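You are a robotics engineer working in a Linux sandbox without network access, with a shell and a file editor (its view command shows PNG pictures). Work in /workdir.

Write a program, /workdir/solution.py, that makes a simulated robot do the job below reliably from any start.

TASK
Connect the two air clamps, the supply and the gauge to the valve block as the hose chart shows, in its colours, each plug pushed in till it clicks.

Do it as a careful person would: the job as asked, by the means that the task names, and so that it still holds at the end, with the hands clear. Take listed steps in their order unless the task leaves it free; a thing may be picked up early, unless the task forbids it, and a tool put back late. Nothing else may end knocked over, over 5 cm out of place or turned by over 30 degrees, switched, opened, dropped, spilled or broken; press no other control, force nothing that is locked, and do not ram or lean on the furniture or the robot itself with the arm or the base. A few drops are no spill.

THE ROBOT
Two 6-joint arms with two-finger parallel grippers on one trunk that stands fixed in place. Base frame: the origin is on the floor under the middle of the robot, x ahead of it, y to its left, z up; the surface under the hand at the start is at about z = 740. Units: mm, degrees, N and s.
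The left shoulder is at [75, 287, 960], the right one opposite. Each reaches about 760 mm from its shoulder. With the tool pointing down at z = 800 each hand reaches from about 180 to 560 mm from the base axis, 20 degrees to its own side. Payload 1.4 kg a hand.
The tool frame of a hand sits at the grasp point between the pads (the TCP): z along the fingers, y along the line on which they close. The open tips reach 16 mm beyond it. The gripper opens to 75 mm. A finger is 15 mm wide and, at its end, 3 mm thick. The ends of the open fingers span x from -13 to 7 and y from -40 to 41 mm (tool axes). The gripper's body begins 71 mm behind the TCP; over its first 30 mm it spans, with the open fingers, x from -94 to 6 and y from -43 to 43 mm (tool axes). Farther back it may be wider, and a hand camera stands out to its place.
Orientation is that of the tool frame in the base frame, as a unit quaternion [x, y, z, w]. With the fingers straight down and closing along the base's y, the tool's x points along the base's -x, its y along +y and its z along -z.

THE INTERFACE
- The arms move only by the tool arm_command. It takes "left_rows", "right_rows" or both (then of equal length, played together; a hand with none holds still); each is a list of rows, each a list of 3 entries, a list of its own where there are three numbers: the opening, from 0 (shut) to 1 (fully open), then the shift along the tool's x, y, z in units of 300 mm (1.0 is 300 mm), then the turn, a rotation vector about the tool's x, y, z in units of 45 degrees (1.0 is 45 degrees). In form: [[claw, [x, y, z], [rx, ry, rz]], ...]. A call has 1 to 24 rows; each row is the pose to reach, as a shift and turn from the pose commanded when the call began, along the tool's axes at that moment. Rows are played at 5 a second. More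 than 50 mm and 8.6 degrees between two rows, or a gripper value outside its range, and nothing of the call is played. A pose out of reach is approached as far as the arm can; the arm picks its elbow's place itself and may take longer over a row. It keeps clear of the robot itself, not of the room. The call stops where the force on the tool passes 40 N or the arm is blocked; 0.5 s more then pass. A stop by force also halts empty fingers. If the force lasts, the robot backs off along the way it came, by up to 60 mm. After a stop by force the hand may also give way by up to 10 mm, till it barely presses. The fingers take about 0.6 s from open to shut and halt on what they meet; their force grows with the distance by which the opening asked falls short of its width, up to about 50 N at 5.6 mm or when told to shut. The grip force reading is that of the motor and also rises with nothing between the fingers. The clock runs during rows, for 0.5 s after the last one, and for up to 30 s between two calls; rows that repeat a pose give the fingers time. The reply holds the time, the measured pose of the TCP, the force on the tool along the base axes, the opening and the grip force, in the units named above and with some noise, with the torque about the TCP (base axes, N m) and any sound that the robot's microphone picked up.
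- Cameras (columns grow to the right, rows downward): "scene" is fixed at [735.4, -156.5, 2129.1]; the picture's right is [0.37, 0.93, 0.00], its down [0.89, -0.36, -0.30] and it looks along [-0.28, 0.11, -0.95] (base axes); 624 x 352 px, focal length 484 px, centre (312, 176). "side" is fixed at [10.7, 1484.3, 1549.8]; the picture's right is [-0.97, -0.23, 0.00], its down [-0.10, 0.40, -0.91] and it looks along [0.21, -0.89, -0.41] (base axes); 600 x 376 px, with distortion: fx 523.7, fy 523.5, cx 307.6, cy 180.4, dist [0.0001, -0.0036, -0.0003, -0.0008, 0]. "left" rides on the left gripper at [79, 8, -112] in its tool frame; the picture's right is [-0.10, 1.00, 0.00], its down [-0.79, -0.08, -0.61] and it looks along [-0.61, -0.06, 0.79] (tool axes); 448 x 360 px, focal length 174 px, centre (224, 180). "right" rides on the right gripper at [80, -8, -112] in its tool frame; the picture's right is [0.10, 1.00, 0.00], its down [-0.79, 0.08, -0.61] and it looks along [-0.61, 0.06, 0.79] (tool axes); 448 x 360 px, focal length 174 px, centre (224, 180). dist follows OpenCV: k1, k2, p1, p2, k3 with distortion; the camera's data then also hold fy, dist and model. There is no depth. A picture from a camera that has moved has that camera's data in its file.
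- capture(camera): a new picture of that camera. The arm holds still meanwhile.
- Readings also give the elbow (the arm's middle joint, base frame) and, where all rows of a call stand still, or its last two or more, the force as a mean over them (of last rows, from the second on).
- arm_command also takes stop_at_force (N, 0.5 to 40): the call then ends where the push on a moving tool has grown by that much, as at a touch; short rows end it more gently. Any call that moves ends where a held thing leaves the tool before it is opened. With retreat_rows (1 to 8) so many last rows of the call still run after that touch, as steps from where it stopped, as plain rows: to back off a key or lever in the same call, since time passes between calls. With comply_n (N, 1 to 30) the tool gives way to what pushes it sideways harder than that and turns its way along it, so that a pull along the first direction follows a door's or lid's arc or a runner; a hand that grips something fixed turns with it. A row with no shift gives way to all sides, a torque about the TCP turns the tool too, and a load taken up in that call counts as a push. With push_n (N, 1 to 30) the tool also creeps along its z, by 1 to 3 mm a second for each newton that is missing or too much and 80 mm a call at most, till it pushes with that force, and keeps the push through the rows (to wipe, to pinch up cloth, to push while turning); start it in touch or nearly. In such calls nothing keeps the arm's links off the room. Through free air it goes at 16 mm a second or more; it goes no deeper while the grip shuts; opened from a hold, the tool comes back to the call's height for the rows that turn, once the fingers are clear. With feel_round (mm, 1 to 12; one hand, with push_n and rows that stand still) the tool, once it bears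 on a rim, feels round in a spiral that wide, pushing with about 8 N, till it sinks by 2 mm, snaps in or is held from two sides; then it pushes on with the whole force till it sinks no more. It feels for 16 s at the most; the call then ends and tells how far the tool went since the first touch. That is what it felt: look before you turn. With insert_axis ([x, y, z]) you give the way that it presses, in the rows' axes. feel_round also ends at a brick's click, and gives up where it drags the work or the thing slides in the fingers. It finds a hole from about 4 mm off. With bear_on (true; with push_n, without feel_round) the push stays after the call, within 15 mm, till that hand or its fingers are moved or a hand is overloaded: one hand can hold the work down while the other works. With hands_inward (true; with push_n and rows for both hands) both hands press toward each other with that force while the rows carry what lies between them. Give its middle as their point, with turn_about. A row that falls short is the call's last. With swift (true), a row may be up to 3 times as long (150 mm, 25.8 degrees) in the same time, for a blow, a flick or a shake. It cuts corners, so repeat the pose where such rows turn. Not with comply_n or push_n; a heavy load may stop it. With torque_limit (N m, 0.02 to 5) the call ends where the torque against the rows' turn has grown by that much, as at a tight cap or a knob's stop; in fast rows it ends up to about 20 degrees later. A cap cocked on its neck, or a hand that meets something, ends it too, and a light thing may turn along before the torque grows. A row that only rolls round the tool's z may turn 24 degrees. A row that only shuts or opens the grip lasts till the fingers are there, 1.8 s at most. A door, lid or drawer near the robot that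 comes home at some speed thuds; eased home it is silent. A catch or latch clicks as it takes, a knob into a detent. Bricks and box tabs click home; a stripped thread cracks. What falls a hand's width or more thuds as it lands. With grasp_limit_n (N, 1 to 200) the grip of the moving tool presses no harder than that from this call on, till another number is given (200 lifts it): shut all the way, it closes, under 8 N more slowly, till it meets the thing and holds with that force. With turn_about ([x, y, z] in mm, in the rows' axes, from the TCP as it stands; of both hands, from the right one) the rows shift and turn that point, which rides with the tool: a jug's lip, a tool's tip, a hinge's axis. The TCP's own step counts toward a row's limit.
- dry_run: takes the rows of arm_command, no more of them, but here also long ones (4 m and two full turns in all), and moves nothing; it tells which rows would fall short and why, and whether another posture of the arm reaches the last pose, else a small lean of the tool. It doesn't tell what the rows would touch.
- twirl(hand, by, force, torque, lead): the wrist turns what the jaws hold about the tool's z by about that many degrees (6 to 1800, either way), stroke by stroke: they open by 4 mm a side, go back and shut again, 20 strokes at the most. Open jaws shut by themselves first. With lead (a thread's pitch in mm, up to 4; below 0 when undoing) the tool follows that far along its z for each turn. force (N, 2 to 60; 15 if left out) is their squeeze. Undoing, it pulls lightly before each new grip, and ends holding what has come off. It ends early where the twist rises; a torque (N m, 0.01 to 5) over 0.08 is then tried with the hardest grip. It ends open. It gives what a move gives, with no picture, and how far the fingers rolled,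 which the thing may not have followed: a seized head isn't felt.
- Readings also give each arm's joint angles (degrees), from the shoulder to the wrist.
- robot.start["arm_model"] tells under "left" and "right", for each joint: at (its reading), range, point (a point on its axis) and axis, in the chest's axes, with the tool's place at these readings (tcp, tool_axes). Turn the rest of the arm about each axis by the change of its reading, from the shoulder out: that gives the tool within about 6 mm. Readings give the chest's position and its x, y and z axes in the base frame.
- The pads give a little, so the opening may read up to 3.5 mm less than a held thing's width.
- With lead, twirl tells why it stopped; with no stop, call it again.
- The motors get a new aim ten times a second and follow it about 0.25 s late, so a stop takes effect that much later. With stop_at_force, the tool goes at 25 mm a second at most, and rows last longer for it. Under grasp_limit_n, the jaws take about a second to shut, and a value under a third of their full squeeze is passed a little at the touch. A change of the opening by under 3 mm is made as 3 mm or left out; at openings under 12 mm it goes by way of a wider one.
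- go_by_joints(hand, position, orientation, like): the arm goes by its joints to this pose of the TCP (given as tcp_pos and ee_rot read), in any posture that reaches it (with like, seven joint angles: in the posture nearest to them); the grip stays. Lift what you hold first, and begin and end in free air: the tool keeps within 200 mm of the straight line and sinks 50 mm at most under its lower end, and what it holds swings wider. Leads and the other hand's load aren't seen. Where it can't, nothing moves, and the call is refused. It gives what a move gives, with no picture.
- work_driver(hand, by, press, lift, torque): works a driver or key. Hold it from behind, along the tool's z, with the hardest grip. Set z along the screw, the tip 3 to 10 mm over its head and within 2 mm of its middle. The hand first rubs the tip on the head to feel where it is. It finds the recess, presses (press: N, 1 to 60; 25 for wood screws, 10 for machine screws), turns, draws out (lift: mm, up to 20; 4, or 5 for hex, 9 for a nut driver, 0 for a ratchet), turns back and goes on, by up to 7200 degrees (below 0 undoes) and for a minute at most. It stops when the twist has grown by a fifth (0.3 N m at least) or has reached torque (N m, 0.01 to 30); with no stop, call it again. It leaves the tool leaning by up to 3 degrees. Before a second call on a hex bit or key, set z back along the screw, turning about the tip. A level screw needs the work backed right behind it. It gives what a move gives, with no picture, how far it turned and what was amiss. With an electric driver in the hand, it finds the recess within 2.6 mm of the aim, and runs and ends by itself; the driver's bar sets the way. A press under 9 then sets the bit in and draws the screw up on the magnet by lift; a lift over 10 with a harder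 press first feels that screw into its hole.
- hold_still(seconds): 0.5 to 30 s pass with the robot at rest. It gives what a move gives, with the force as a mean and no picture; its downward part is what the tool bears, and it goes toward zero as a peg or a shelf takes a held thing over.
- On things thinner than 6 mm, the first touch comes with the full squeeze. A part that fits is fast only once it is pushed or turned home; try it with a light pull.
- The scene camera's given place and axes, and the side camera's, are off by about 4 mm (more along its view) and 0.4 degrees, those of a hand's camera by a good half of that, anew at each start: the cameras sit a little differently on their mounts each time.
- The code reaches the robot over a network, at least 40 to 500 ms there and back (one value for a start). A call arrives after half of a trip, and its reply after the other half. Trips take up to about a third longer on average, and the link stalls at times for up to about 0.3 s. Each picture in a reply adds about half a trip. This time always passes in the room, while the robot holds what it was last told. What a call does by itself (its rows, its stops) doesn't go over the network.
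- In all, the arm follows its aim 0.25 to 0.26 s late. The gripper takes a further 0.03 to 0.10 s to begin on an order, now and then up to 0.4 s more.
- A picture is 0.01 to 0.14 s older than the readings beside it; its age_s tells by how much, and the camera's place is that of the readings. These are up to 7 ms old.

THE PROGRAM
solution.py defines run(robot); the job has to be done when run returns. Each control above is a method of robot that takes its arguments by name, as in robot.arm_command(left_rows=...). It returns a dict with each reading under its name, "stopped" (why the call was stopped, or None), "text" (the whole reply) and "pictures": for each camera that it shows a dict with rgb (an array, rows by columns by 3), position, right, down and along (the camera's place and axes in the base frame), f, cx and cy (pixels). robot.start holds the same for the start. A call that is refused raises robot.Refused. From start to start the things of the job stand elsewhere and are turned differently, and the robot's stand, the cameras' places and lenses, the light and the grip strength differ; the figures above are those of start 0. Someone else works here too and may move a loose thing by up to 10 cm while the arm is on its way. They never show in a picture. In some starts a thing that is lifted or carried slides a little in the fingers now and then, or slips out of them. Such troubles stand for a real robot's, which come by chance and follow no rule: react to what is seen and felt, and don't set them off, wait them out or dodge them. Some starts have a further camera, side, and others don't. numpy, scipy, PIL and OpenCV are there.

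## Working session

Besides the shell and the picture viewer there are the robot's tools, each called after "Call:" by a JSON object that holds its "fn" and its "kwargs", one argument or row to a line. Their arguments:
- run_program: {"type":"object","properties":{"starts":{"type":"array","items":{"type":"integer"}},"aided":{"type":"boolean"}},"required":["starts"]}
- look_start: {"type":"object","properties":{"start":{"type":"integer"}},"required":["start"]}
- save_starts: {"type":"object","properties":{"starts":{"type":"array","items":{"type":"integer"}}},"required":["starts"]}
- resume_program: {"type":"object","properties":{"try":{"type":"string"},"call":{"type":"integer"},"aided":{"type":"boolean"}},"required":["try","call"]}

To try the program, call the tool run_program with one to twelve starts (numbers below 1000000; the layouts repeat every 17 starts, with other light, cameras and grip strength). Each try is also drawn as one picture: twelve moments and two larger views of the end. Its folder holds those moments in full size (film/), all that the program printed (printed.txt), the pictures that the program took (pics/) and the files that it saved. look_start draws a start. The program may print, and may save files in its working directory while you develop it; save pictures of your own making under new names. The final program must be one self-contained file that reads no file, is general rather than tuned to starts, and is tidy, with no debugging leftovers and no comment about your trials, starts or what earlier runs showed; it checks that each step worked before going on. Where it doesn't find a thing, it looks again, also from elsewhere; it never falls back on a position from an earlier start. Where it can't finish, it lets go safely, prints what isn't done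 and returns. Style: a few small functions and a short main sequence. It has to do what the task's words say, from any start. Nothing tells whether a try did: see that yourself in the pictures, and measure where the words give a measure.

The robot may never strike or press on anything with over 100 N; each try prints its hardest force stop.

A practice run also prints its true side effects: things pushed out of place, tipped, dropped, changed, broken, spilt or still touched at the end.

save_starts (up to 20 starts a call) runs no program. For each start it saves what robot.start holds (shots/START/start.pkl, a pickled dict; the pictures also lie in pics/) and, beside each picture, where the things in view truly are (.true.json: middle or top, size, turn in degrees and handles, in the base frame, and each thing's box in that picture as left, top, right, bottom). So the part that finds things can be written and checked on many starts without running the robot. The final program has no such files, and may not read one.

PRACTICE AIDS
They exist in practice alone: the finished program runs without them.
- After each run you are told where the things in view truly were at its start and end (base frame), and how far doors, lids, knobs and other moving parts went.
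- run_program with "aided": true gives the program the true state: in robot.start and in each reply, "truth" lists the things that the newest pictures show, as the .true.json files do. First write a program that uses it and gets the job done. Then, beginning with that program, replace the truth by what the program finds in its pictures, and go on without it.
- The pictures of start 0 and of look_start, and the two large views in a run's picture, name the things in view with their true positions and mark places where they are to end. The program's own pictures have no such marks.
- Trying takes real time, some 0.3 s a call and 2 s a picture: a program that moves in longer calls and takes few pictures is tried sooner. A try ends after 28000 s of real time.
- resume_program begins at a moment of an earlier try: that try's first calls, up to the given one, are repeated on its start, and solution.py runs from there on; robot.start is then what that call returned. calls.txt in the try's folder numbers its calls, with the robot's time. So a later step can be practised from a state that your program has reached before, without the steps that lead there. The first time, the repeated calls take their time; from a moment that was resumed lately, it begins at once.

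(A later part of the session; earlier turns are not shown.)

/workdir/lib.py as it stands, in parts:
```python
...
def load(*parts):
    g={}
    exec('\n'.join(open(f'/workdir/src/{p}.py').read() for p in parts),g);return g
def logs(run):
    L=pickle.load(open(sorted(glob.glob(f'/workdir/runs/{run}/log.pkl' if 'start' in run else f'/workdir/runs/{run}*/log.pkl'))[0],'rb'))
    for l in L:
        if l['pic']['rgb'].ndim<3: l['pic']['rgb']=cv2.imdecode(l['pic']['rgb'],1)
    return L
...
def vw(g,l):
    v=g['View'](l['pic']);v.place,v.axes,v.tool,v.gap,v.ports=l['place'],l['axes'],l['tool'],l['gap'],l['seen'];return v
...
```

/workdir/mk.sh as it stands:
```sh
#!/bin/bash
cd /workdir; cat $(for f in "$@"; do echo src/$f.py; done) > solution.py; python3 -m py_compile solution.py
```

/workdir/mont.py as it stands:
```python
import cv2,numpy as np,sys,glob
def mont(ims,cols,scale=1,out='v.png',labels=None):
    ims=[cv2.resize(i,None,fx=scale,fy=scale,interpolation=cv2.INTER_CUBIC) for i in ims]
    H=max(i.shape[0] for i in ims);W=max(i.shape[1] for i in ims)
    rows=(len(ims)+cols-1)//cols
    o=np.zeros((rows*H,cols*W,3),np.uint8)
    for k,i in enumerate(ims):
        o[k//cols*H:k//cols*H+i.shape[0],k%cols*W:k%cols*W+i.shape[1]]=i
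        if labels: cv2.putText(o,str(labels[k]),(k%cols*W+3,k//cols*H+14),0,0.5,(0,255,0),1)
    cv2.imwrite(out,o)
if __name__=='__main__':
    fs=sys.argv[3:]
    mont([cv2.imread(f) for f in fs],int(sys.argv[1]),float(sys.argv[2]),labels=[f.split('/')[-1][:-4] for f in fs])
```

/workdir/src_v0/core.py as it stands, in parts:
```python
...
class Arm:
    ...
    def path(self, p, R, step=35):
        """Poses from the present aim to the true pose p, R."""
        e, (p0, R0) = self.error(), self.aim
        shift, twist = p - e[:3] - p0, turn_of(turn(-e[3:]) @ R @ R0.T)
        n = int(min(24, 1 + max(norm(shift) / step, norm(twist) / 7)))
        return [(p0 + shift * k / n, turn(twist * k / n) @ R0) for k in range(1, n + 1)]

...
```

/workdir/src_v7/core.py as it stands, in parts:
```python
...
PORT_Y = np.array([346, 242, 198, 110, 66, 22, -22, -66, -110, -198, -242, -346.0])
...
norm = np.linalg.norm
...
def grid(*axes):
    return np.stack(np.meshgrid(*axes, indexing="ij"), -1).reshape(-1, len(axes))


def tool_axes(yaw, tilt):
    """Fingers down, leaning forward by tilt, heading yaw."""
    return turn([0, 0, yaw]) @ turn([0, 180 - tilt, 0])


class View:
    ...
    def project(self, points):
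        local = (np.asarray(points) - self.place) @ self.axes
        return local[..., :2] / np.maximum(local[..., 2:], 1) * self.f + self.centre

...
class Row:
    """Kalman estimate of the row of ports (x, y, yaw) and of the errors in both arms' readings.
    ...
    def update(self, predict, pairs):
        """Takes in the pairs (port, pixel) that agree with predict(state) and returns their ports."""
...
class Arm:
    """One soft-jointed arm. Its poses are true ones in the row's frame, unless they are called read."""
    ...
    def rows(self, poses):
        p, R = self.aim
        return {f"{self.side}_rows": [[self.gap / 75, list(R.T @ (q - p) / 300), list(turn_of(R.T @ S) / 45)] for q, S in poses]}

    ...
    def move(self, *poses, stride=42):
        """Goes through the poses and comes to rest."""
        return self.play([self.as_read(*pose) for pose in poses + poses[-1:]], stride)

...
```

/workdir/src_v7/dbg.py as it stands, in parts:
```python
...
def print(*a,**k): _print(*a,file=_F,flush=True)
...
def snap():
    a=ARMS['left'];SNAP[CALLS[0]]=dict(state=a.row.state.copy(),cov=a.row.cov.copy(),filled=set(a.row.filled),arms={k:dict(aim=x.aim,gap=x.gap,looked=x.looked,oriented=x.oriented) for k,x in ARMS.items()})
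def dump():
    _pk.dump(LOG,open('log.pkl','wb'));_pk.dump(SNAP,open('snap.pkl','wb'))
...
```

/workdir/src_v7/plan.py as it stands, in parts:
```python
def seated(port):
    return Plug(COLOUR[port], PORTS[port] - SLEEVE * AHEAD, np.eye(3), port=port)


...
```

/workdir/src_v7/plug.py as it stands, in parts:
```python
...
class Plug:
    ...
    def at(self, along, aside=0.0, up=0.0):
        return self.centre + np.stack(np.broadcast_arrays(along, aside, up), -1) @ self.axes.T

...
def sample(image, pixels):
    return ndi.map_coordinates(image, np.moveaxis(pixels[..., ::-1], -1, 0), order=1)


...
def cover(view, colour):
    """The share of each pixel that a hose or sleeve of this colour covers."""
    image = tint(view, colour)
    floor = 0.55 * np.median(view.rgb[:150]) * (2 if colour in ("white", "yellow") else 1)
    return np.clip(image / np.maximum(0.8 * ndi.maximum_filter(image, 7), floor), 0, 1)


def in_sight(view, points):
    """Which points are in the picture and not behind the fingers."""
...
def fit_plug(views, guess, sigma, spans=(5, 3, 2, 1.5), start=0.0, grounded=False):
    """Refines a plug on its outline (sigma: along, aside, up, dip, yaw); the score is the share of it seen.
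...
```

```bash
cd /workdir && awk '/^\[357\]/,/^\[453\]/' runs/054_start24/dbg.txt | cut -c1-220
```

```text
[357] SURVEY right pic 65 [0, 1, 2, 3, 4, 5, 10] t705
        red [-68 -46] y43 d-7 s0.55 -> None e0.00 
        red [-89 -59] y42 d2 s0.62 -> 6 e0.00 c0.00
        blue [ -80 -166] y8 d-0 s0.67 -> 7 e0.00 c0.47
        blue [ -77 -296] y-6 d-2 s0.68 -> 9 e0.00 c1.88
        white [ -39 -356] y-7 d-3 s0.75 -> 8 e0.00 c0.19
        white [ -51 -452] y-8 d2 s0.94 -> 11 e0.00 c3.59
[359] CONNECT red [-89 -59] y42 d2 s0.62 -> 6 tilt 30
[361]    wob 19 [-3.0 -0.8 -6.8] F [-0.1  0.2 -0.2]
[362]    again red [-89 -59] y42 d4 s0.62 pic 68
[363]    wob 4 [-2.8 -0.8  8.7] F [-2.1 -1.3  0.3]
[364]    wob 9 [-1.0  1.3  3.0] F [-1.0 -1.4  0.1]
[365]    wob 11 [-1.6  0.6  4.4] F [-0.4  0.0  0.7]
[366]    wob 9 [ 0.8  2.5  5.2] F [-1.0 -1.2  0.6]
[366]    aside [ 0  0  0] lean [ 1.1 -0.4 -4.4]
[368]   pick (0, 30.0) True [-97.6 -66.1 758.5] [ 0.1 -0.4 42.1] w13.4 t732
[369]   carry [-77.0 -25.0 792.3] 792 err [-1.7  4.4 10.8] w 13.4
[370]    wob 19 [ 1.2  0.0  3.4] F [-1.4 -2.5 -0.7]
[372]   held [ 13.4   0.9 -10.6] [-0.0  1.2  2.0] w 13.4 ports [6, 7, 8, 9] pic 69
[375]    touch [ 6.7  1.4 -0.6] [ 2.9 -2.4 -2.3] prev [-2.7 -2.3 -0.8] [-1.3  0.9  0.2]
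[376]    push 13 [ 14.8   5.8   3.5] [ 1.0 -1.7 -0.1]
[377]    ! ["right hand out of reach, approached as far as the arm can: row 1 (row 1: the arm can't take that pose from this posture; short by "]
[377]    push 35 [ 9.1  0.1 -7.3] [-0.6  0.1 -0.1]
[379]    wob 19 [ 1.5  0.8 -2.3] F [-1.0 -0.2 -0.8]
[381]    ! ["right hand out of reach, approached as far as the arm can: row 1 (row 1: the arm can't take that pose from this posture; short by "]
[381]    push 35 [ 8.0  1.1 -5.4] [-0.0  0.6  0.0]
[383]    wob 19 [ 5.4  0.9  1.9] F [-0.5 -1.1 -1.2]
[385]    ! ["right hand out of reach, approached as far as the arm can: row 1 (row 1: the arm can't take that pose from this posture; short by "]
[385]    push 37 [11.0  0.8 -8.9] [-0.1 -0.1 -0.1]
[387]    wob 19 [ 5.7  2.3  7.8] F [ 0.9  1.1 -0.8]
[389]    ! ["right hand out of reach, approached as far as the arm can: row 1 (row 1: the arm can't take that pose from this posture; short by "]
[389]    push -10 [ 12.5   3.9   5.1] [ 0.2 -1.0  0.1]
[390]    wob 19 [-2.3 -0.8 16.1] F [-1.9 -2.8 -1.2]
[392]   held None w 13.4 ports [6, 8, 9] pic 70
[392]  insert 6 False
[401]    ! ['right hand out of reach, approached as far as the arm can: row 5 (row 5: joint 4 at its end (1 is at the shoulder); short by 20.0 ']
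      links white [-452, -357, 258] [  2.9  40.0  40.0]
[403] SURVEY right pic 71 [0, 1, 2, 3, 4, 5, 10] t806
        red [-95 -18] y54 d1 s0.91 -> 6 e0.00 c0.00
        blue [ -80 -169] y8 d1 s0.91 -> 7 e0.00 c0.40
        blue [ -79 -297] y-5 d1 s0.89 -> 9 e0.00 c1.94
        white [ -40 -357] y-7 d1 s0.92 -> 8 e0.00 c0.06
        white [ -51 -453] y-8 d1 s0.93 -> 11 e0.12 c3.72
[405] CONNECT red [-95 -18] y54 d1 s0.91 -> 6 tilt 30
[407]    wob 19 [-4.3 -0.1 -0.8] F [-1.8 -2.5 -0.1]
[408]    again red [-96 -18] y54 d4 s0.91 pic 74
[409]    wob 4 [-3.1 -3.6  4.6] F [-2.9 -3.7  1.4]
[410]    wob 9 [ 0.2  0.2  3.0] F [-1.9 -2.2  0.0]
[411]    wob 11 [ 0.6 -1.3  3.6] F [-1.0 -0.7  0.0]
[412]    wob 9 [ 2.2  1.0  5.4] F [-1.1 -0.5  1.0]
[412]    aside [ 0  0  0] lean [-0.4  0.8 -3.6]
[414]   pick (0, 30.0) True [-101.9  -27.5  759.5] [ 0.0 -0.5 54.1] w13.4 t832
[415]   carry [-77.0 -25.0 792.3] 792 err [-0.2  3.3  9.3] w 13.4
[416]    wob 19 [ 0.8 -1.3  1.9] F [ 0.2  0.7 -0.2]
[418]   held [ 12.6   0.5 -11.2] [ 0.0  0.5  1.5] w 13.4 ports [6, 8, 9] pic 75
[421]    touch [ 5.8  0.7 -0.4] [ 2.8 -2.4 -2.3] prev [-2.1 -1.5 -0.2] [-0.7 -0.1 -0.2]
[422]    push 13 [ 19.5   8.1  11.9] [ 2.2 -2.8 -0.6]
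[423]    ! ["right hand out of reach, approached as far as the arm can: row 1 (row 1: the arm can't take that pose from this posture; short by "]
[423]    push -1 [ 10.8   3.3   2.3] [ 0.5 -0.6 -0.2]
[424]    wob 19 [-1.8 -3.4  1.3] F [-5.1 -3.9 -0.7]
[426]   held [ 12.6   0.7 -11.7] [ 0.0  1.6  1.5] w 13.4 ports [6, 7, 8, 9] pic 76
[429]    touch [ 3.2  2.6  3.5] [ 3.0 -2.4 -1.8] prev [-3.7 -3.8 -6.4] [-0.7 -0.9  1.4]
[430]    push 13 [-5.0  1.1 -6.6] [-1.1  2.3  0.3]
[431]    push -1 [-35.3  -4.3 -18.9] [-1.6  1.5  0.5]
[432]    wob 19 [-0.5  0.2 -6.9] F [ 2.0  0.5  0.0]
[434]   held [ 11.2   0.5 -10.7] [-0.0  0.3  1.4] w 13.4 ports [6, 7, 8, 9] pic 77
[437]    touch [ 4.1  1.5 -0.3] [ 2.7 -2.6 -2.9] prev [-1.0 -2.1 -2.0] [-2.2  0.3  0.7]
[438]    push 13 [ 11.1   5.2   2.7] [ 1.0 -1.0 -0.1]
[439]    ! ["right hand out of reach, approached as far as the arm can: row 1 (row 1: the arm can't take that pose from this posture; short by "]
[439]    push 35 [ 11.3   3.9   2.5] [ 1.0 -0.8 -0.2]
[441]    wob 19 [ 3.9  1.5  9.9] F [ 2.1  0.5  0.7]
[443]    push -10 [-28.9  11.2  -0.6] [ 1.4  2.1  1.8]
[443]  insert 6 False
[452] SURVEY right pic 78 [0, 1, 2, 3, 4, 5, 10] t917
        red [ 19  16] y0 d-4 s0.62 -> 6 e2.40 c2.40
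        blue [ -81 -169] y8 d2 s0.87 -> 7 e0.00 c0.22
        blue [ -79 -298] y-5 d1 s0.92 -> 9 e0.00 c1.93
        white [ -40 -358] y-7 d1 s0.95 -> 8 e0.00 c0.00
        white [ -52 -452] y-7 d2 s0.94 -> 11 e0.00 c3.61
[467] SHIFT red [ 19  16] y0 d-4 s0.62 to [-80 -32] 50
[472]    wob 19 [ -4.5  -3.8 -10.4] F [-1.2 -1.9 -1.1]
[473]    again None pic 81
[473]   pick (-64, 38.0) False [-75.2  11.8 800.7] [-0.6 -7.5  0.8] w1.9 t935
[481]    ! ['right hand out of reach, approached as far as the arm can: row 6 (row 6: joint 4 at its end (1 is at the shoulder); short by 24.0 ']
[483] SURVEY right pic 82 [0, 1, 2, 3, 4, 5, 10] t951
        blue [ -81 -166] y8 d1 s0.68 -> 7 e0.00 c0.24
        blue [ -78 -296] y-5 d-1 s0.73 -> 9 e0.00 c1.89
        white [ -40 -356] y-7 d-2 s0.79 -> 8 e0.00 c0.00
        white [ -51 -452] y-8 d2 s0.93 -> 11 e0.00 c3.58
[489]    ! ['right hand out of reach, approached as far as the arm can: row 5 (row 5: joint 4 at its end (1 is at the shoulder); short by 21.0 ']
[491] SURVEY right pic 85 [0, 1, 2, 3, 4, 5, 10] t966
        red [ 15  26] y-4 d-3 s0.67 -> 6 e2.48 c2.48
        blue [ -80 -170] y8 d1 s0.91 -> 7 e0.00 c0.18
        blue [ -79 -297] y-5 d1 s0.85 -> 9 e0.00 c1.94
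        white [ -40 -357] y-7 d1 s0.95 -> 8 e0.00 c0.00
        white [ -51 -453] y-8 d2 s0.94 -> 11 e0.10 c3.69
      links white [-357, -452, -341] [ 40.0  40.0  23.1]
[506] SURVEY right pic 88 [0, 1, 2, 3, 4, 5, 10] t983
        blue [ -81 -168] y8 d1 s0.65 -> 7 e0.00 c0.41
        blue [ -79 -297] y-5 d1 s0.61 -> 9 e0.00 c1.91
        white [  30 -342] y-16 d26 s0.31 -> 8 e0.45 c0.60
        white [ -40 -357] y-8 d1 s0.65 -> None e0.00 
        white [ -52 -452] y-7 d1 s0.63 -> 11 e0.00 c3.35
[512]    ! ['right hand out of reach, approached as far as the arm can: row 6 (row 6: joint 4 at its end (1 is at the shoulder); short by 24.0 ']
[514] SURVEY right pic 91 [0, 1, 2, 3, 4, 5, 10] t997
        red [20 -4] y3 d-3 s0.40 -> 6 e1.73 c1.73
        blue [ -81 -169] y8 d2 s0.87 -> 7 e0.00 c0.23
        blue [ -79 -297] y-5 d1 s0.89 -> 9 e0.00 c1.93
        white [ -40 -358] y-8 d2 s0.86 -> 8 e0.00 c0.00
        white [ -51 -454] y-7 d0 s0.94 -> 11 e0.00 c3.62
[520] SHIFT blue [ -81 -169] y8 d2 s0.87 to [-110  -85] 50
[524]    wob 19 [-5.4 -0.7 -6.3] F [ 0.6  1.1 -0.5]
[525]    again blue [ -81 -168] y8 d2 s0.87 pic 94
[526]    wob 4 [-3.3 -0.9  6.2] F [-3.2 -1.5  1.5]
[527]    wob 9 [ 0.1  0.6  3.4] F [-0.3  0.0  0.0]
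[528]    wob 11 [-0.9  0.3  3.5] F [ 0.2  0.7  0.7]
[529]    wob 9 [ 0.6  0.9  3.7] F [-0.7  0.0  0.2]
[529]    aside [ 0  0  0] lean [ 0.6 -0.2 -3.5]
[531]   pick (0, 30.0) True [ -93.6 -169.6  757.7] [ 0.1 -0.1  8.3] w13.1 t1025
[532]   carry [-118.8  -95.1  755.5] 782 err [-0.7 -2.8  9.3] w 13.4
[540]    ! ['right hand out of reach, approached as far as the arm can: row 5 (row 5: joint 4 at its end (1 is at the shoulder); short by 21.0 ']
      links white [-356, -452, 252] [  2.6  40.0  40.0]
[542] SURVEY right pic 95 [0, 1, 2, 3, 4, 5, 10] t1043
        red [ 13  26] y-4 d-5 s0.72 -> 6 e2.45 c2.45
        blue [-106  -97] y34 d1 s0.90 -> 7 e0.00 c0.19
        blue [ -76 -297] y-10 d1 s0.87 -> 9 e0.00 c0.74
        white [ -40 -357] y-8 d1 s0.95 -> 8 e0.00 c0.00
        white [ -51 -453] y-9 d3 s0.92 -> 11 e0.12 c3.72
[557] SURVEY right pic 98 [0, 1, 2, 3, 4, 5, 10] t1060
        blue [-106  -95] y34 d2 s0.69 -> 7 e1.00 c1.41
        blue [ -76 -298] y-10 d1 s0.61 -> 9 e0.00 c1.10
        white [ -40 -357] y-7 d1 s0.64 -> 8 e0.00 c0.15
        white [ -52 -452] y-7 d1 s0.62 -> 11 e0.00 c3.61
[563]    ! ['right hand out of reach, approached as far as the arm can: row 6 (row 6: joint 4 at its end (1 is at the shoulder); short by 24.0 ']
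[565] SURVEY right pic 101 [0, 1, 2, 3, 4, 5, 10] t1075
        red [21 -4] y3 d-3 s0.42 -> 6 e1.87 c1.87
        blue [-106  -95] y34 d2 s0.88 -> 7 e0.00 c0.24
        blue [ -76 -297] y-10 d1 s0.87 -> 9 e0.00 c0.69
        white [ -40 -358] y-8 d2 s0.88 -> 8 e0.00 c0.00
        white [ -52 -455] y-7 d1 s0.94 -> 11 e0.00 c3.62
[576] SHIFT red [21 -4] y3 d-3 s0.42 to [-80 -28] 50
[580]    wob 19 [-3.0 -3.2 -9.5] F [ 1.3  2.0 -0.4]
[581]    again None pic 104
[581]   pick (-64, 30.0) False [-67.7  -8.6 804.5] [-0.1 -0.0  2.1] w2.6 t1091
[589]    ! ['right hand out of reach, approached as far as the arm can: row 5 (row 5: joint 4 at its end (1 is at the shoulder); short by 20.0 ']
      links white [-451, -356, 255] [  3.0  40.0  40.0]
[591] SURVEY right pic 105 [0, 1, 2, 3, 4, 5, 10] t1107
        red [ 14  26] y-2 d-3 s0.72 -> 6 e2.50 c2.50
        blue [-106  -97] y34 d1 s0.91 -> 7 e0.00 c0.26
        blue [ -76 -297] y-10 d1 s0.88 -> 9 e0.00 c0.73
        white [ -40 -357] y-8 d2 s0.94 -> 8 e0.00 c0.00
        white [ -52 -452] y-9 d3 s0.95 -> 11 e0.12 c3.71
[610] SHIFT red [ 14  26] y-2 d-3 s0.72 to [-80 -28] 50
[617]    wob 19 [-4.9 -1.7 -5.4] F [-1.5 -2.3  0.8]
[618]    again None pic 108
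[618]   pick (-64, 45) False [-82.8  26.9 804.8] [ -0.5 -13.6  -2.9] w1.3 t1128
[627] SURVEY right pic 109 [0, 1, 2, 3, 4, 5, 10] t1143
        red [ 10   5] y1 d-3 s0.68 -> 6 e2.50 c2.50
        blue [-107  -96] y34 d2 s0.85 -> 7 e0.00 c0.19
        blue [ -76 -298] y-10 d1 s0.92 -> 9 e0.00 c0.71
        white [ -40 -358] y-7 d1 s0.95 -> 8 e0.00 c0.00
        white [ -52 -453] y-7 d1 s0.94 -> 11 e0.00 c3.61
[638] SHIFT red [ 10   5] y1 d-3 s0.68 to [-80 -31] 50
[642]    wob 19 [-0.0 -0.2 -2.3] F [-2.4 -3.4 -0.6]
[643]    again None pic 112
[643]   pick (-64, 30.0) False [-78.6   4.9 809.3] [-0.0 -0.0  1.0] w2.6 t1160
[651]    ! ['right hand out of reach, approached as far as the arm can: row 6 (row 6: joint 4 at its end (1 is at the shoulder); short by 21.0 ']
      links white [-452, -356, 290] [  2.8  40.0  40.0]
[653] SURVEY right pic 113 [0, 1, 2, 3, 4, 5, 10] t1175
        red [ 21   0] y4 d-2 s0.44 -> 6 e1.84 c1.84
        blue [-106  -96] y34 d1 s0.88 -> 7 e0.00 c0.26
        blue [ -76 -297] y-10 d1 s0.86 -> 9 e0.00 c0.71
        white [ -40 -356] y-8 d2 s0.89 -> 8 e0.00 c0.00
        white [ -52 -452] y-7 d1 s0.92 -> 11 e0.00 c3.59
[664] SHIFT red [ 21   0] y4 d-2 s0.44 to [-80 -30] 50
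[668]    wob 19 [-2.4 -4.0 -7.9] F [-1.8 -0.5 -0.5]
[669]    again None pic 116
[669]   pick (-64, 30.0) False [-67.8  -7.3 806.9] [ 0.0 -0.1  3.3] w1.0 t1192
[677]    ! ['right hand out of reach, approached as far as the arm can: row 5 (row 5: joint 4 at its end (1 is at the shoulder); short by 23.0 ']
      links white [-452, -356, 253] [  3.0  40.0  40.0]
[679] SURVEY right pic 117 [0, 1, 2, 3, 4, 5, 10] t1208
        red [ 14  26] y-2 d-4 s0.65 -> 6 e2.60 c2.60
        blue [-105  -97] y34 d1 s0.91 -> 7 e0.00 c0.19
        blue [ -76 -297] y-10 d1 s0.87 -> 9 e0.00 c0.74
        white [ -40 -357] y-7 d1 s0.95 -> 8 e0.00 c0.00
        white [ -51 -453] y-7 d1 s0.96 -> 11 e0.12 c3.72
[698] SHIFT red [ 14  26] y-2 d-4 s0.65 to [-80 -28] 50
[705]    wob 19 [  4.1   3.8  11.1] F [ 2.4  3.7  0.4]
[706]    again None pic 120
[706]   pick (-64, 45) False [-73.1  30.6 821.4] [  1.4 -16.5  -2.5] w2.2 t1230
      links white [-357, -452, 263] [  3.1  40.0  40.0]
[715] SURVEY right pic 121 [0, 1, 2, 3, 4, 5, 10] t1244
        red [ 18  14] y-2 d-6 s0.64 -> 6 e2.40 c2.40
        blue [-106  -95] y34 d2 s0.87 -> 7 e0.00 c0.21
        blue [ -76 -298] y-10 d2 s0.91 -> 9 e0.00 c0.70
        white [ -40 -357] y-7 d1 s0.94 -> 8 e0.00 c0.00
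        white [ -52 -452] y-7 d1 s0.92 -> 11 e0.00 c3.61
[730] SHIFT red [ 18  14] y-2 d-6 s0.64 to [-80 -28] 50
[737]    wob 19 [-1.9 -1.4 -1.5] F [-1.5 -1.3 -0.1]
[738]    again None pic 124
[738]   pick (-20, 45) False [-28.5  17.3 810.8] [  0.1 -16.3  -1.5] w2.6 t1265
[745]    ! ['right hand out of reach, approached as far as the arm can: row 6 (row 6: joint 4 at its end (1 is at the shoulder); short by 21.0 ']
[747] SURVEY right pic 125 [0, 1, 2, 3, 4, 5, 10] t1279
        red [12 -7] y4 d-1 s0.44 -> 6 e1.44 c1.44
        blue [-106  -96] y34 d2 s0.85 -> 7 e0.00 c0.35
        blue [ -76 -296] y-10 d1 s0.87 -> 9 e0.00 c0.72
        white [ -40 -356] y-7 d2 s0.93 -> 8 e0.00 c0.00
        white [ -52 -452] y-8 d3 s0.92 -> 11 e0.00 c3.58
[758] SHIFT red [12 -7] y4 d-1 s0.44 to [-80 -31] 50
[763]    wob 19 [ -4.5  -3.1 -10.0] F [ 0.7  1.5  0.1]
[764]    again None pic 128
[764]   pick (-42, 38.0) False [-61.5 -15.5 800.8] [-0.5 -6.0  2.8] w2.9 t1296
      links blue [-97, -295, -120] [  9.7  40.0  22.6]
      links white [-352] []
[773] SURVEY left pic 129 [0, 1, 2, 3, 4, 5, 10] t1313
        red [  6 -50] y12 d-4 s0.62 -> 6 e0.31 c0.31
        blue [-106  -97] y24 d9 s0.88 -> 7 e0.67 c0.88
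        blue [-156 -121] y11 d14 s0.30 -> None e3.05 
[775] CONNECT red [  6 -50] y12 d-4 s0.62 -> 6 tilt 30
[777]    wob 19 [ 1.4 -3.2  4.9] F [ 1.2 -0.9  0.5]
[778]    again None pic 132
[778]   pick (0, 30.0) False [-19.2 -57.9 816.0] [-0.5  0.2 11.1] w2.9 t1324
      links blue [-97, -11, -296] [ 40.0   4.4  40.0]
      links red ['P10', -39, -292] [  4.2  40.0  40.0]
[786] SURVEY left pic 133 [0, 1, 2, 3, 4, 5, 10] t1337
        blue [ 15 -11] y7 d-9 s0.87 -> None e1.17 
        red [  2 -40] y-5 d23 s0.50 -> 6 e0.75 c0.75
        blue [-107  -98] y29 d6 s0.97 -> 7 e0.69 c0.85
[788] CONNECT red [  2 -40] y-5 d23 s0.50 -> 6 tilt 30
[790]    wob 19 [-1.8  2.4 -3.3] F [ 0.7  0.8  0.2]
[791]    again None pic 136
[791]   pick (0, 30.0) False [-26.0 -32.9 814.4] [ 0.6  0.7 -5.4] w1.9 t1348
[799] SURVEY left pic 137 [0, 1, 2, 3, 4, 5, 10] t1361
        red [  5 -65] y10 d-2 s0.85 -> 6 e0.48 c0.48
        blue [-106 -100] y35 d-3 s0.60 -> 7 e0.81 c2.71
        blue [-156 -121] y6 d14 s0.28 -> 9 e3.10 c3.88
[801] CONNECT red [  5 -65] y10 d-2 s0.85 -> 6 tilt 30
[803]    wob 19 [-0.1 -0.6  1.3] F [ 0.5 -1.3 -1.1]
[804]    again None pic 140
[804]   pick (0, 30.0) False [-21.7 -69.3 813.3] [-0.1 -0.0 10.2] w1.9 t1371
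      links blue [-96, -296, -120] [ 11.6  40.0  20.9]
      links white [-352] []
[812] SURVEY left pic 141 [0, 1, 2, 3, 4, 5, 10] t1385
        red [  6 -50] y11 d-3 s0.81 -> 6 e1.69 c1.69
        blue [-106  -97] y24 d9 s0.93 -> 7 e0.67 c0.85
        blue [-156 -120] y11 d15 s0.31 -> None e3.05 
[814] CONNECT red [  6 -50] y11 d-3 s0.81 -> 6 tilt 30
[816]    wob 19 [ 0.2 -0.5  1.0] F [ 1.1 -1.5  0.9]
[817]    again None pic 144
[817]   pick (0, 30.0) False [-20.3 -54.3 812.2] [ 0.1 -0.1 10.5] w1.6 t1396
      links blue [-97, -295, -122] [  4.5  40.0  40.0]
      links red ['P10', -290, -37] [ 40.0   4.5  40.0]
Traceback (most recent call last):
  File "solution.py", line 1161, in run
    try: main(_Counting(robot))
         ~~~~^^^^^^^^^^^^^^^^^^
  File "solution.py", line 1075, in run
    work(*arms)
    ~~~~^^^^^^^
  File "solution.py", line 1063, in work
    busy = serve(arm, set(np.nonzero(mine)[0].tolist()), missed, shifts)
  File "solution.py", line 1046, in serve
    scene = survey(arm, again, missed)
  File "solution.py", line 1121, in g
    r=f(*a,**k);after(r,*a,**k);return r
                ~~~~~^^^^^^^^^^
  File "solution.py", line 1126, in _sv
    if arm.reply['clock']>LIMIT[0]: raise TimeoutError
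                                    ^^^^^^^^^^^^^^^^^^
TimeoutError
FILLED [0, 1, 2, 3, 4, 5, 10] cpu 141 wall 19:49:06
```

```bash
cd /workdir && grep -n "out of reach" runs/054_start24/calls.txt | head -8 | cut -c1-500; ls runs/054_start24; python3 - <<'E'
from lib import *
L=logs('054_start24')
for k in (68,69,70,75,76,77): print(k,L[k]['angles'],L[k]['reading'][0],L[k]['state'][:3])
import pickle
s=pickle.load(open('shots/0/start.pkl','rb')) if __import__('os').path.exists('shots/0/start.pkl') else None
print(s['arm_model']['right'] if s else None)
E
cat t_reach.py | head -40
```

```text
calls.txt
dbg.txt
film
film.png
log.pkl
pics
printed.txt
snap.pkl
solution.py
68 [39.5 41.7 90.9 21.3 87.  -1.2] [427.6  13.1 800.8] [538.8 116.7   1.7]
69 [ 43.9  63.5  52.8  43.9 108.9  40.7] [476.4  64.1 785.1] [538.8 116.7   1.7]
70 [ 43.7  64.4  51.8  45.  108.2  40.5] [475.3  62.2 781.4] [538.8 116.7   1.7]
75 [ 43.9  63.6  52.6  44.3 108.8  40.6] [475.6  63.7 784.7] [538.7 116.    1.7]
76 [ 43.8  64.1  51.8  44.4 108.6  40.5] [477.8  64.7 784.8] [538.7 116.    1.7]
77 [ 43.9  62.4  53.4  43.6 109.2  41.4] [478.1  64.9 793.3] [538.7 116.1   1.7]
{'at': [30.03, 14.26, 0.0, 81.41, 84.19, 89.39, 29.39], 'range': [[-148.0, 173.0], [-88.0, 118.0], [0.0, 0.0], [2.0, 175.0], [-88.0, 88.0], [2.0, 178.0], [-118.0, 118.0]], 'point': [[60.0, -300.0, -40.9], [77.3, -290.0, 0.0], [77.3, -290.0, 0.0], [133.6, -257.4, 255.9], [349.8, -132.4, 291.4], [384.1, -112.6, 217.5], [349.8, -132.0, 182.1]], 'axis': [[0.0, 0.0, 1.0], [-0.5005, 0.8657, 0.0], [0.0, 0.0, 0.0], [-0.5005, 0.8657, 0.0], [-0.5005, 0.8657, 0.0], [-0.8657, -0.5005, -0.0026], [-0.0031, 0.0105, -0.9999]], 'slides': [False, False, False, False, False, False, False], 'tcp': [305.4, -131.1, 51.2], 'tool_axes': [[-0.9999, -0.0113, 0.0029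], [-0.0113, 0.9999, 0.0105], [-0.0031, 0.0105, -0.9999]]}
from lib import *
g=load('core');globals().update(g)
s=pickle.load(open('shots/0/start.pkl','rb'))
class R_: start=s
a=Arm(R_,'left',Cell())
m=a.model;rng=np.array([r for r,x in zip(m['range'],m['axis']) if any(x)]);now=np.array([r for r,x in zip(a.get('joint angles'),m['axis']) if any(x)])
def ik(p,R):
    q=np.zeros(6)
    for _ in range(40):
        t,S,J=a.chain(q);S=S@np.array(m['tool_axes']).T
        e=np.r_[p-[0,0,960]-t,3*turn_of(R@S.T)]
        J=J*np.array([1,1,1,3,3,3])[:,None]
        d=np.linalg.solve(J.T@J+0.05*np.eye(6),J.T@e);d*=min(1,20/abs(d).max())
        q=np.clip(now+q+d,rng[:,0]+3,rng[:,1]-3)-now
        if norm(e)<1: return now+q
    return None
if __name__=='__main__':
  for tilt,z in ((0,950),(0,900),(-10,950),(-15,900),(-20,850),(10,950),(30,760),(30,797)):
    print('tilt',tilt,'z',z)
    for y in (-150,-50,50,150,300,450,550):
        xs=[x for x in range(150,700,25) if ik(np.array([x,y,z]),tool_axes(0,tilt)) is not None]
        print('  y',y,(xs[0],xs[-1]) if xs else None,end='')
    print()
  for yaw in (-120,-90,-60,-30,30,60,90,120):
    print('yaw',yaw,end='')
    for y in (-50,150,300,450):
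        xs=[x for x in range(150,700,25) if ik(np.array([x,y,760]),tool_axes(yaw,30)) is not None]
        print('  y',y,(xs[0],xs[-1]) if xs else None,end='')
    print()
```

```bash
cd /workdir && python3 - <<'E'
from lib import *
import os,re
for d in sorted(glob.glob('runs/05[34]_*')):
    S=pickle.load(open(d+'/snap.pkl','rb'));k=max(S);s=int(d.split('start')[1])
    t=open(d+'/dbg.txt').read().split('\n')
    n=0
    for i,l in enumerate(t[:-1]):
        if 'out of reach' in l and ' push ' in t[i+1]: n+=1
    print(d,s%17,S[k]['state'][:3],'push-out-of-reach',n)
E
grep -h "out of reach" -A1 runs/05[34]_*/dbg.txt | grep -B1 " push " | cut -c1-200 | head -20
```

```text
[377]    ! ["right hand out of reach, approached as far as the arm can: row 1 (row 1: the arm can't take that pose from this posture; short by "]
[377]    push 35 [ 9.1  0.1 -7.3] [-0.6  0.1 -0.1]
--
[381]    ! ["right hand out of reach, approached as far as the arm can: row 1 (row 1: the arm can't take that pose from this posture; short by "]
[381]    push 35 [ 8.0  1.1 -5.4] [-0.0  0.6  0.0]
--
[385]    ! ["right hand out of reach, approached as far as the arm can: row 1 (row 1: the arm can't take that pose from this posture; short by "]
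[385]    push 37 [11.0  0.8 -8.9] [-0.1 -0.1 -0.1]
--
[389]    ! ["right hand out of reach, approached as far as the arm can: row 1 (row 1: the arm can't take that pose from this posture; short by "]
[389]    push -10 [ 12.5   3.9   5.1] [ 0.2 -1.0  0.1]
--
[423]    ! ["right hand out of reach, approached as far as the arm can: row 1 (row 1: the arm can't take that pose from this posture; short by "]
[423]    push -1 [ 10.8   3.3   2.3] [ 0.5 -0.6 -0.2]
--
[439]    ! ["right hand out of reach, approached as far as the arm can: row 1 (row 1: the arm can't take that pose from this posture; short by "]
[439]    push 35 [ 11.3   3.9   2.5] [ 1.0 -0.8 -0.2]Traceback (most recent call last):
  File "<stdin>", line 5, in <module>
FileNotFoundError: [Errno 2] No such file or directory: 'runs/053_start0/dbg.txt'
```

```bash
cd /workdir && python3 - <<'E'
from lib import *
import os,re
for d in sorted(glob.glob('runs/05[34]_*')):
    S=pickle.load(open(d+'/snap.pkl','rb'));k=max(S);s=int(d.split('start')[1])
    print(d,s%17,S[k]['state'][:3])
for d in sorted(glob.glob('shots/*'),key=lambda d:int(d.split('/')[1])):
    import json
    f=glob.glob(d+'/pics/*scene*.true.json')
    if not f: continue
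    T=json.load(open(f[0]));T=T if isinstance(T,list) else T.get('things',T)
    print(d,[ (t['name'],t.get('centre')) for t in T if 'valve' in t['name']][:1])
E
```

```text
runs/053_start0 0 [482.4 -36.8   2. ]
runs/053_start10 10 [466.3   5.6   0.8]
runs/053_start13 13 [530.3 -61.9  -1.2]
runs/053_start16 16 [538.5 -83.4  -3.9]
runs/053_start3 3 [475.7  53.5  -0. ]
runs/053_start6 6 [533.5  97.7   0.1]
runs/054_start18 1 [472.6  58.7   1.4]
runs/054_start19 2 [470.   -0.8  -0.3]
runs/054_start22 5 [479.2 -12.6  -1.3]
runs/054_start23 6 [535.8 106.1   1. ]
runs/054_start24 7 [538.7 116.5   1.7]
runs/054_start25 8 [483.  -91.2   1.3]
runs/054_start26 9 [ 525.2 -111.7   -1.4]
runs/054_start28 11 [531.8 103.4   0.5]
runs/054_start29 12 [479.2 -62.4  -1.5]
runs/054_start31 14 [488.1   3.7   0.9]
runs/054_start32 15 [472.8  93.7  -0.2]
shots/0 []
shots/1 []
shots/2 []
shots/3 []
shots/4 []
shots/5 []
shots/6 []
shots/7 []
shots/8 []
shots/9 []
shots/10 []
shots/11 []
shots/12 []
shots/13 []
shots/14 []
shots/15 []
shots/16 []
```

```bash
cd /workdir && cat > src/e12.py <<'E'

def run(robot):
    row=Row();arm=Arm(robot,'right',row);row.state[:2]=0
    arm.move((np.array([440,60,900.]),tool_axes(0,30)))
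    for tilt in (30,38,45):
        for y in (78,94):
            for x in range(490,600,8):
                t=robot.dry_run(**arm.rows([(np.array([x,y,797.]),tool_axes(0,tilt))]))['text']
                if re.search(r'row \d+:',t): print(tilt,y,x,t[:260]);break
E
./mk.sh core e12
```

```text
(no output)
```

Call:
{"fn": "run_program", "kwargs": {
  "starts": [24]
}}

```text
start 24: the program ran to its end; ended at 27 s after 54 calls; force stops 0; side effects: none; picture: runs/055_start24/film.png
truly, at the start (base frame, mm): yellow clamp hose middle [384.0, 438.0, 744.0]; yellow hose plug middle [459.0, 535.0, 747.0], turned -61.0 degrees; yellow hose plug middle [506.0, 452.0, 747.0], turned -61.0 degrees; blue clamp hose middle [320.0, 217.0, 744.0]; blue hose plug middle [428.0, 275.0, 747.0], turned -85.0 degrees; blue hose plug middle [436.0, 179.0, 747.0], turned -85.0 degrees; red clamp hose middle [363.0, 161.0, 746.0]; red hose plug middle [464.0, 231.0, 747.0], turned -77.0 degrees; red hose plug middle [483.0, 139.0, 747.0], turned -78.0 degrees; red clamp hose middle [350.0, 7.0, 744.0]; red hose plug middle [453.0, 75.0, 747.0], turned -80.0 degrees; red hose plug middle [470.0, -20.0, 747.0], turned -80.0 degrees; blue clamp hose middle [326.0, -154.0, 744.0]; blue hose plug middle [397.0, -54.0, 747.0], turned -58.0 degrees; blue hose plug middle [447.0, -135.0, 747.0], turned -58.0 degrees; white clamp hose middle [380.0, -290.0, 744.0]
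truly, at the end (base frame, mm): yellow clamp hose middle [384.0, 438.0, 744.0]; yellow hose plug middle [459.0, 535.0, 747.0], turned -61.0 degrees; yellow hose plug middle [506.0, 452.0, 747.0], turned -61.0 degrees; blue clamp hose middle [320.0, 217.0, 744.0]; blue hose plug middle [428.0, 275.0, 747.0], turned -85.0 degrees; blue hose plug middle [436.0, 179.0, 747.0], turned -85.0 degrees; red clamp hose middle [363.0, 161.0, 746.0]; red hose plug middle [464.0, 231.0, 747.0], turned -77.0 degrees; red hose plug middle [483.0, 139.0, 747.0], turned -78.0 degrees; red clamp hose middle [350.0, 7.0, 744.0]; red hose plug middle [453.0, 75.0, 747.0], turned -80.0 degrees; red hose plug middle [470.0, -20.0, 747.0], turned -80.0 degrees; blue clamp hose middle [326.0, -154.0, 744.0]; blue hose plug middle [397.0, -54.0, 747.0], turned -58.0 degrees; blue hose plug middle [447.0, -135.0, 747.0], turned -58.0 degrees; white clamp hose middle [380.0, -290.0, 744.0]
30 78 530 right hand would fall short: row 1 (row 1: the arm can't take that pose from this posture; short by 16.0 mm and 0.0 degrees; no clear posture reaches the last pose from here; it does with the tool turned by [13.0, 0.0, 8.0] degrees about the base axes)
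30 94 506 right hand would fall short: row 1 (row 1: the arm can't take that pose from this posture; short by 4.0 mm and 0.0 degrees; no clear posture reaches the last pose from here; it does with the tool turned by [13.0, 0.0, 8.0] degrees about the base axes)
38 78 562 right hand would fall short: row 1 (row 1: the arm is stretched; short by 11.0 mm and 0.0 degrees; no clear posture reaches the last pose from here; it does with the tool turned by [8.0, -11.0, 7.0] degrees about the base axes)
38 94 546 right hand would fall short: row 1 (row 1: the arm is stretched; short by 11.0 mm and 0.0 degrees; no clear posture reaches the last pose from here; it does with the tool turned by [8.0, -11.0, 7.0] degrees about the base axes)
45 78 594 right hand would fall short: row 1 (row 1: the arm is stretched; short by 13.0 mm and 1.0 degrees; no clear posture reaches the last pose from here; it does with the tool turned by [7.0, -11.0, 8.0] degrees about the base axes)
45 94 578 right hand would fall short: row 1 (row 1: the arm is stretched; short by 12.0 mm and 1.0 degrees; no clear posture reaches the last pose from here; it does with the tool turned by [7.0, -11.0, 8.0] degrees about the base axes)
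```

```bash
cd /workdir && cat > t21.py <<'E'
from lib import *
g=load('core','plug','plan');globals().update({k:g[k] for k in g if not k.startswith('__')})
def lodged(views,port):
    guess=replace(seated(port),centre=seated(port).at(-4))
    near=[view for view in views[::-1] if in_sight(view,guess.at([-25,0,12],0,4)).all()]
    near.sort(key=lambda view:norm(view.place-guess.centre))
    if not near: return None
    cov=[np.mean(sample(cover(view,guess.colour),view.project(guess.at(*grid([-6,0,6],[-2,2],[4]).T)))) for view in near]
    if min(cov)<0.3: return len(near),min(cov),0,np.zeros(3)
    plug=fit_plug(near,guess,np.array([5,2,2,3,3]))
    return len(near),min(cov),plug.score,plug.centre-seated(port).centre
out=[]
for run in sys.argv[1:]:
    L=logs(run)
    for k in [i for i in range(len(L)-2) if all(l.get('tag')=='survey' for l in L[i:i+3]) and L[i]['tool'][0][2]>920]:
        V=[vw(g,l) for l in L[k:k+3]];fill=set(L[k+2]['filled']);sg=1 if L[k]['side']=='left' else -1
        for port in range(12):
            if sg*PORT_Y[port]<-70: continue
            r=lodged(V,port)
            if r: out.append((run,k,port,port in fill,any(port in v.ports for v in V),sg*PORT_Y[port]>0,*r))
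pickle.dump(out,open('lod.pkl','wb'))
E
time python3 t21.py 054_start24 054_start18 054_start23 054_start26 054_start32 054_start29 && python3 - <<'E'
import pickle,numpy as np
np.set_printoptions(suppress=True,precision=2,linewidth=170)
O=pickle.load(open('/workdir/lod.pkl','rb'))
for own in (True,False):
  F=[o for o in O if o[3] and o[5]==own]
  print('filled own',own,len(F),'nviews',np.bincount([o[6] for o in F]),'cov pct',np.percentile([o[7] for o in F],[1,5,25,50]),'score',np.percentile([o[8] for o in F],[1,5,25,50]))
  print(' dx',np.percentile([o[9][0] for o in F if o[8]>.6],[0,1,5,25,50,75,95,99,100]),' dy',np.percentile([o[9][1] for o in F if o[8]>.6],[0,5,50,95,100]),' dz',np.percentile([o[9][2] for o in F if o[8]>.6],[0,5,50,95,100]))
for o in O:
    if not o[3] and o[7]>.3: print(o[:7],round(o[7],2),round(o[8],2),o[9].round(1))
E
```

```text
filled own True 359 nviews [  0  85 228  46] cov pct [0.19 0.56 0.96 0.99] score [0.   0.81 0.95 0.97]
 dx [-1.67 -1.5  -0.77  0.3   0.73  1.1   1.87  3.37  6.72]  dy [-1.4  -0.7   0.32  1.63  3.92]  dz [-4.52 -0.76  0.42  1.36  3.52]
filled own False 115 nviews [ 0 17 96  2] cov pct [0.   0.01 0.94 0.98] score [0.   0.   0.92 0.95]
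 dx [-2.09 -1.91  0.08  0.8   1.14  1.75  2.33  2.77  3.04]  dy [-1.78 -0.75  0.41  1.77  4.51]  dz [-1.54 -0.88  0.39  1.98  7.15]
('054_start24', 12, 11, False, True, np.True_, 2) 0.31 0.29 [-7.9  1.5 -1.4]
('054_start24', 71, 11, False, True, np.True_, 2) 0.33 0.35 [-9.6  0.5 -1.1]
('054_start24', 78, 6, False, False, np.True_, 2) 1.0 0.95 [-4.5  0.2 -0.3]
('054_start24', 85, 6, False, False, np.True_, 2) 1.0 0.95 [-4.9 -1.5  1.4]
('054_start24', 85, 8, False, True, np.True_, 1) 0.31 0.32 [-0.8 -0.5 -0.2]
('054_start24', 91, 6, False, False, np.True_, 1) 1.0 0.96 [-3.6  0.6  0.2]
('054_start24', 95, 6, False, False, np.True_, 2) 1.0 0.95 [-5.5 -1.4  0.6]
('054_start24', 101, 6, False, False, np.True_, 1) 0.99 0.93 [-2.6  1.3  1. ]
('054_start24', 105, 6, False, False, np.True_, 2) 1.0 0.97 [-5.8 -1.4  0.9]
('054_start24', 105, 11, False, True, np.True_, 2) 0.32 0.35 [-7.2  2.1 -3.1]
('054_start24', 109, 6, False, False, np.True_, 2) 1.0 0.95 [-5.  -0.2  0.1]
('054_start24', 109, 8, False, True, np.True_, 1) 0.31 0.3 [-1.   0.4  0.3]
('054_start24', 113, 6, False, False, np.True_, 1) 1.0 0.96 [-3.8  0.5  0.3]
('054_start24', 117, 6, False, False, np.True_, 2) 1.0 0.94 [-5.1 -1.3  0.5]
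('054_start24', 117, 11, False, True, np.True_, 2) 0.33 0.35 [-8.6  1.5 -1.3]
('054_start24', 121, 6, False, False, np.True_, 2) 1.0 0.95 [-4.5 -0.5  0.4]
('054_start24', 129, 6, False, False, np.False_, 2) 0.99 0.96 [-6.1 -1.8 -0.3]
('054_start24', 133, 6, False, True, np.False_, 1) 0.48 0.98 [-8.   1.2 -4.1]
('054_start24', 137, 6, False, False, np.False_, 2) 1.0 0.96 [-4.9 -2.7  0.3]
('054_start24', 141, 6, False, False, np.False_, 2) 1.0 0.97 [-6.1 -1.8 -0.6]
('054_start24', 145, 6, False, False, np.False_, 1) 1.0 0.96 [-6.6 -1.7  0.7]
('054_start26', 68, 8, False, True, np.True_, 1) 0.31 0.3 [-12.2  -0.5  -1.6]
real	0m28.587s
user	0m28.603s
sys	0m0.148s
```

```bash
cd /workdir && for d in runs/05[34]_*; do python3 sm.py $(basename $d) | grep -E "tilt (38|22)" | sed "s|^|$(basename $d) |" | cut -c1-250; done; python3 - <<'E'
from lib import *
for d in sorted(glob.glob('runs/05[34]_*')):
    L=logs(d.split('/')[1]);m=min((l for l in L if l['tag']=='line_up'),key=lambda l:l['angles'][2])
    e=sorted(round(l['angles'][2]) for l in L if l['tag']=='line_up')[:5]
    print(d,m['side'],m['angles'],m['reading'][0],e)
E
```

```text
053_start6 [440] R p81 t602 C red [-67 89] y30 d29 s0.36 -> 6 tilt 38 LOST pickFAIL o
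053_start6 [853] R p185 t1110 C red [-47 72] y65 s0.40 -> 6 tilt 38 LOST pickFAIL o
054_start24 [286] L p52 t551 C yellow [-32 353] y31 s0.81 -> 3 tilt 38 t(4.8,0.2,0.3) 13N:9.5 35N:15.9 *35N:16.5 OK
054_start31 [292] L p58 t483 C yellow [-154 329] y-24 s0.98 -> 3 tilt 22 t(5.6,-0.2,-0.5) 13N:11.9 *35N:19.9 OK
runs/053_start0 left [ 46.4  42.3  92.4  20.5 110.4  45.4] [416.4 -32.9 794. ] [92, 104, 110, 113, 116]
runs/053_start10 right [ 42.   35.9 103.9  13.7 109.1  39. ] [417.1 -16.1 795.3] [104, 106, 112, 116, 120]
runs/053_start13 left [ 39.8  60.   57.6  44.3 106.1  36.9] [484.5 -25.9 791.1] [58, 73, 86, 95, 102]
runs/053_start16 left [ 38.7  57.6  65.8  40.1 106.8  36.3] [476.5  -3.8 776. ] [66, 71, 79, 79, 88]
runs/053_start3 right [ 46.3  43.5  90.   22.4 111.2  41.1] [421.3  29.8 794.4] [90, 101, 110, 110, 111]
runs/053_start6 right [ 44.5  61.   58.2  39.  110.2  46.8] [475.3  69.4 785.6] [58, 59, 66, 66, 66]
runs/054_start18 right [ 46.3  42.8  91.1  22.9 111.   45. ] [416.4  28.7 794.3] [91, 101, 110, 115, 121]
runs/054_start19 left [ 41.7  36.2 103.7  13.1 108.7  38.9] [420.7  15.3 794.9] [104, 104, 104, 104, 112]
runs/054_start22 left [ 41.3  38.4 100.7  17.9 110.5  35.2] [420.9  29.  787.4] [101, 105, 110, 114, 115]
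runs/054_start23 right [ 42.   72.2  34.3  59.7 101.8  48.6] [472.2  68.8 785.2] [34, 57, 57, 73, 74]
runs/054_start24 right [ 43.7  64.4  51.8  45.  108.2  40.5] [475.3  62.2 781.4] [52, 52, 53, 53, 53]
runs/054_start25 left [ 50.1  51.   75.8  30.  111.5  46.9] [420.5 -82.4 794.9] [76, 90, 100, 111, 117]
runs/054_start26 left [ 45.3  61.4  58.   38.1 110.7  45. ] [473.6 -75.3 784. ] [58, 74, 85, 86, 104]
runs/054_start28 right [ 45.9  59.7  59.7  36.9 110.9  40.5] [470.7  77.1 792.4] [60, 75, 88, 105, 107]
runs/054_start29 left [ 42.7  50.4  75.3  40.5 103.8  46.1] [423.  -22.9 790.7] [75, 77, 88, 89, 100]
runs/054_start31 left [ 41.2  38.4 100.2  17.8 109.1  35.4] [421.8  24.  789.2] [100, 100, 108, 109, 111]
runs/054_start32 right [ 48.1  56.6  63.5  43.3 104.5  45.7] [417.   81.6 792.5] [64, 76, 89, 100, 118]
```

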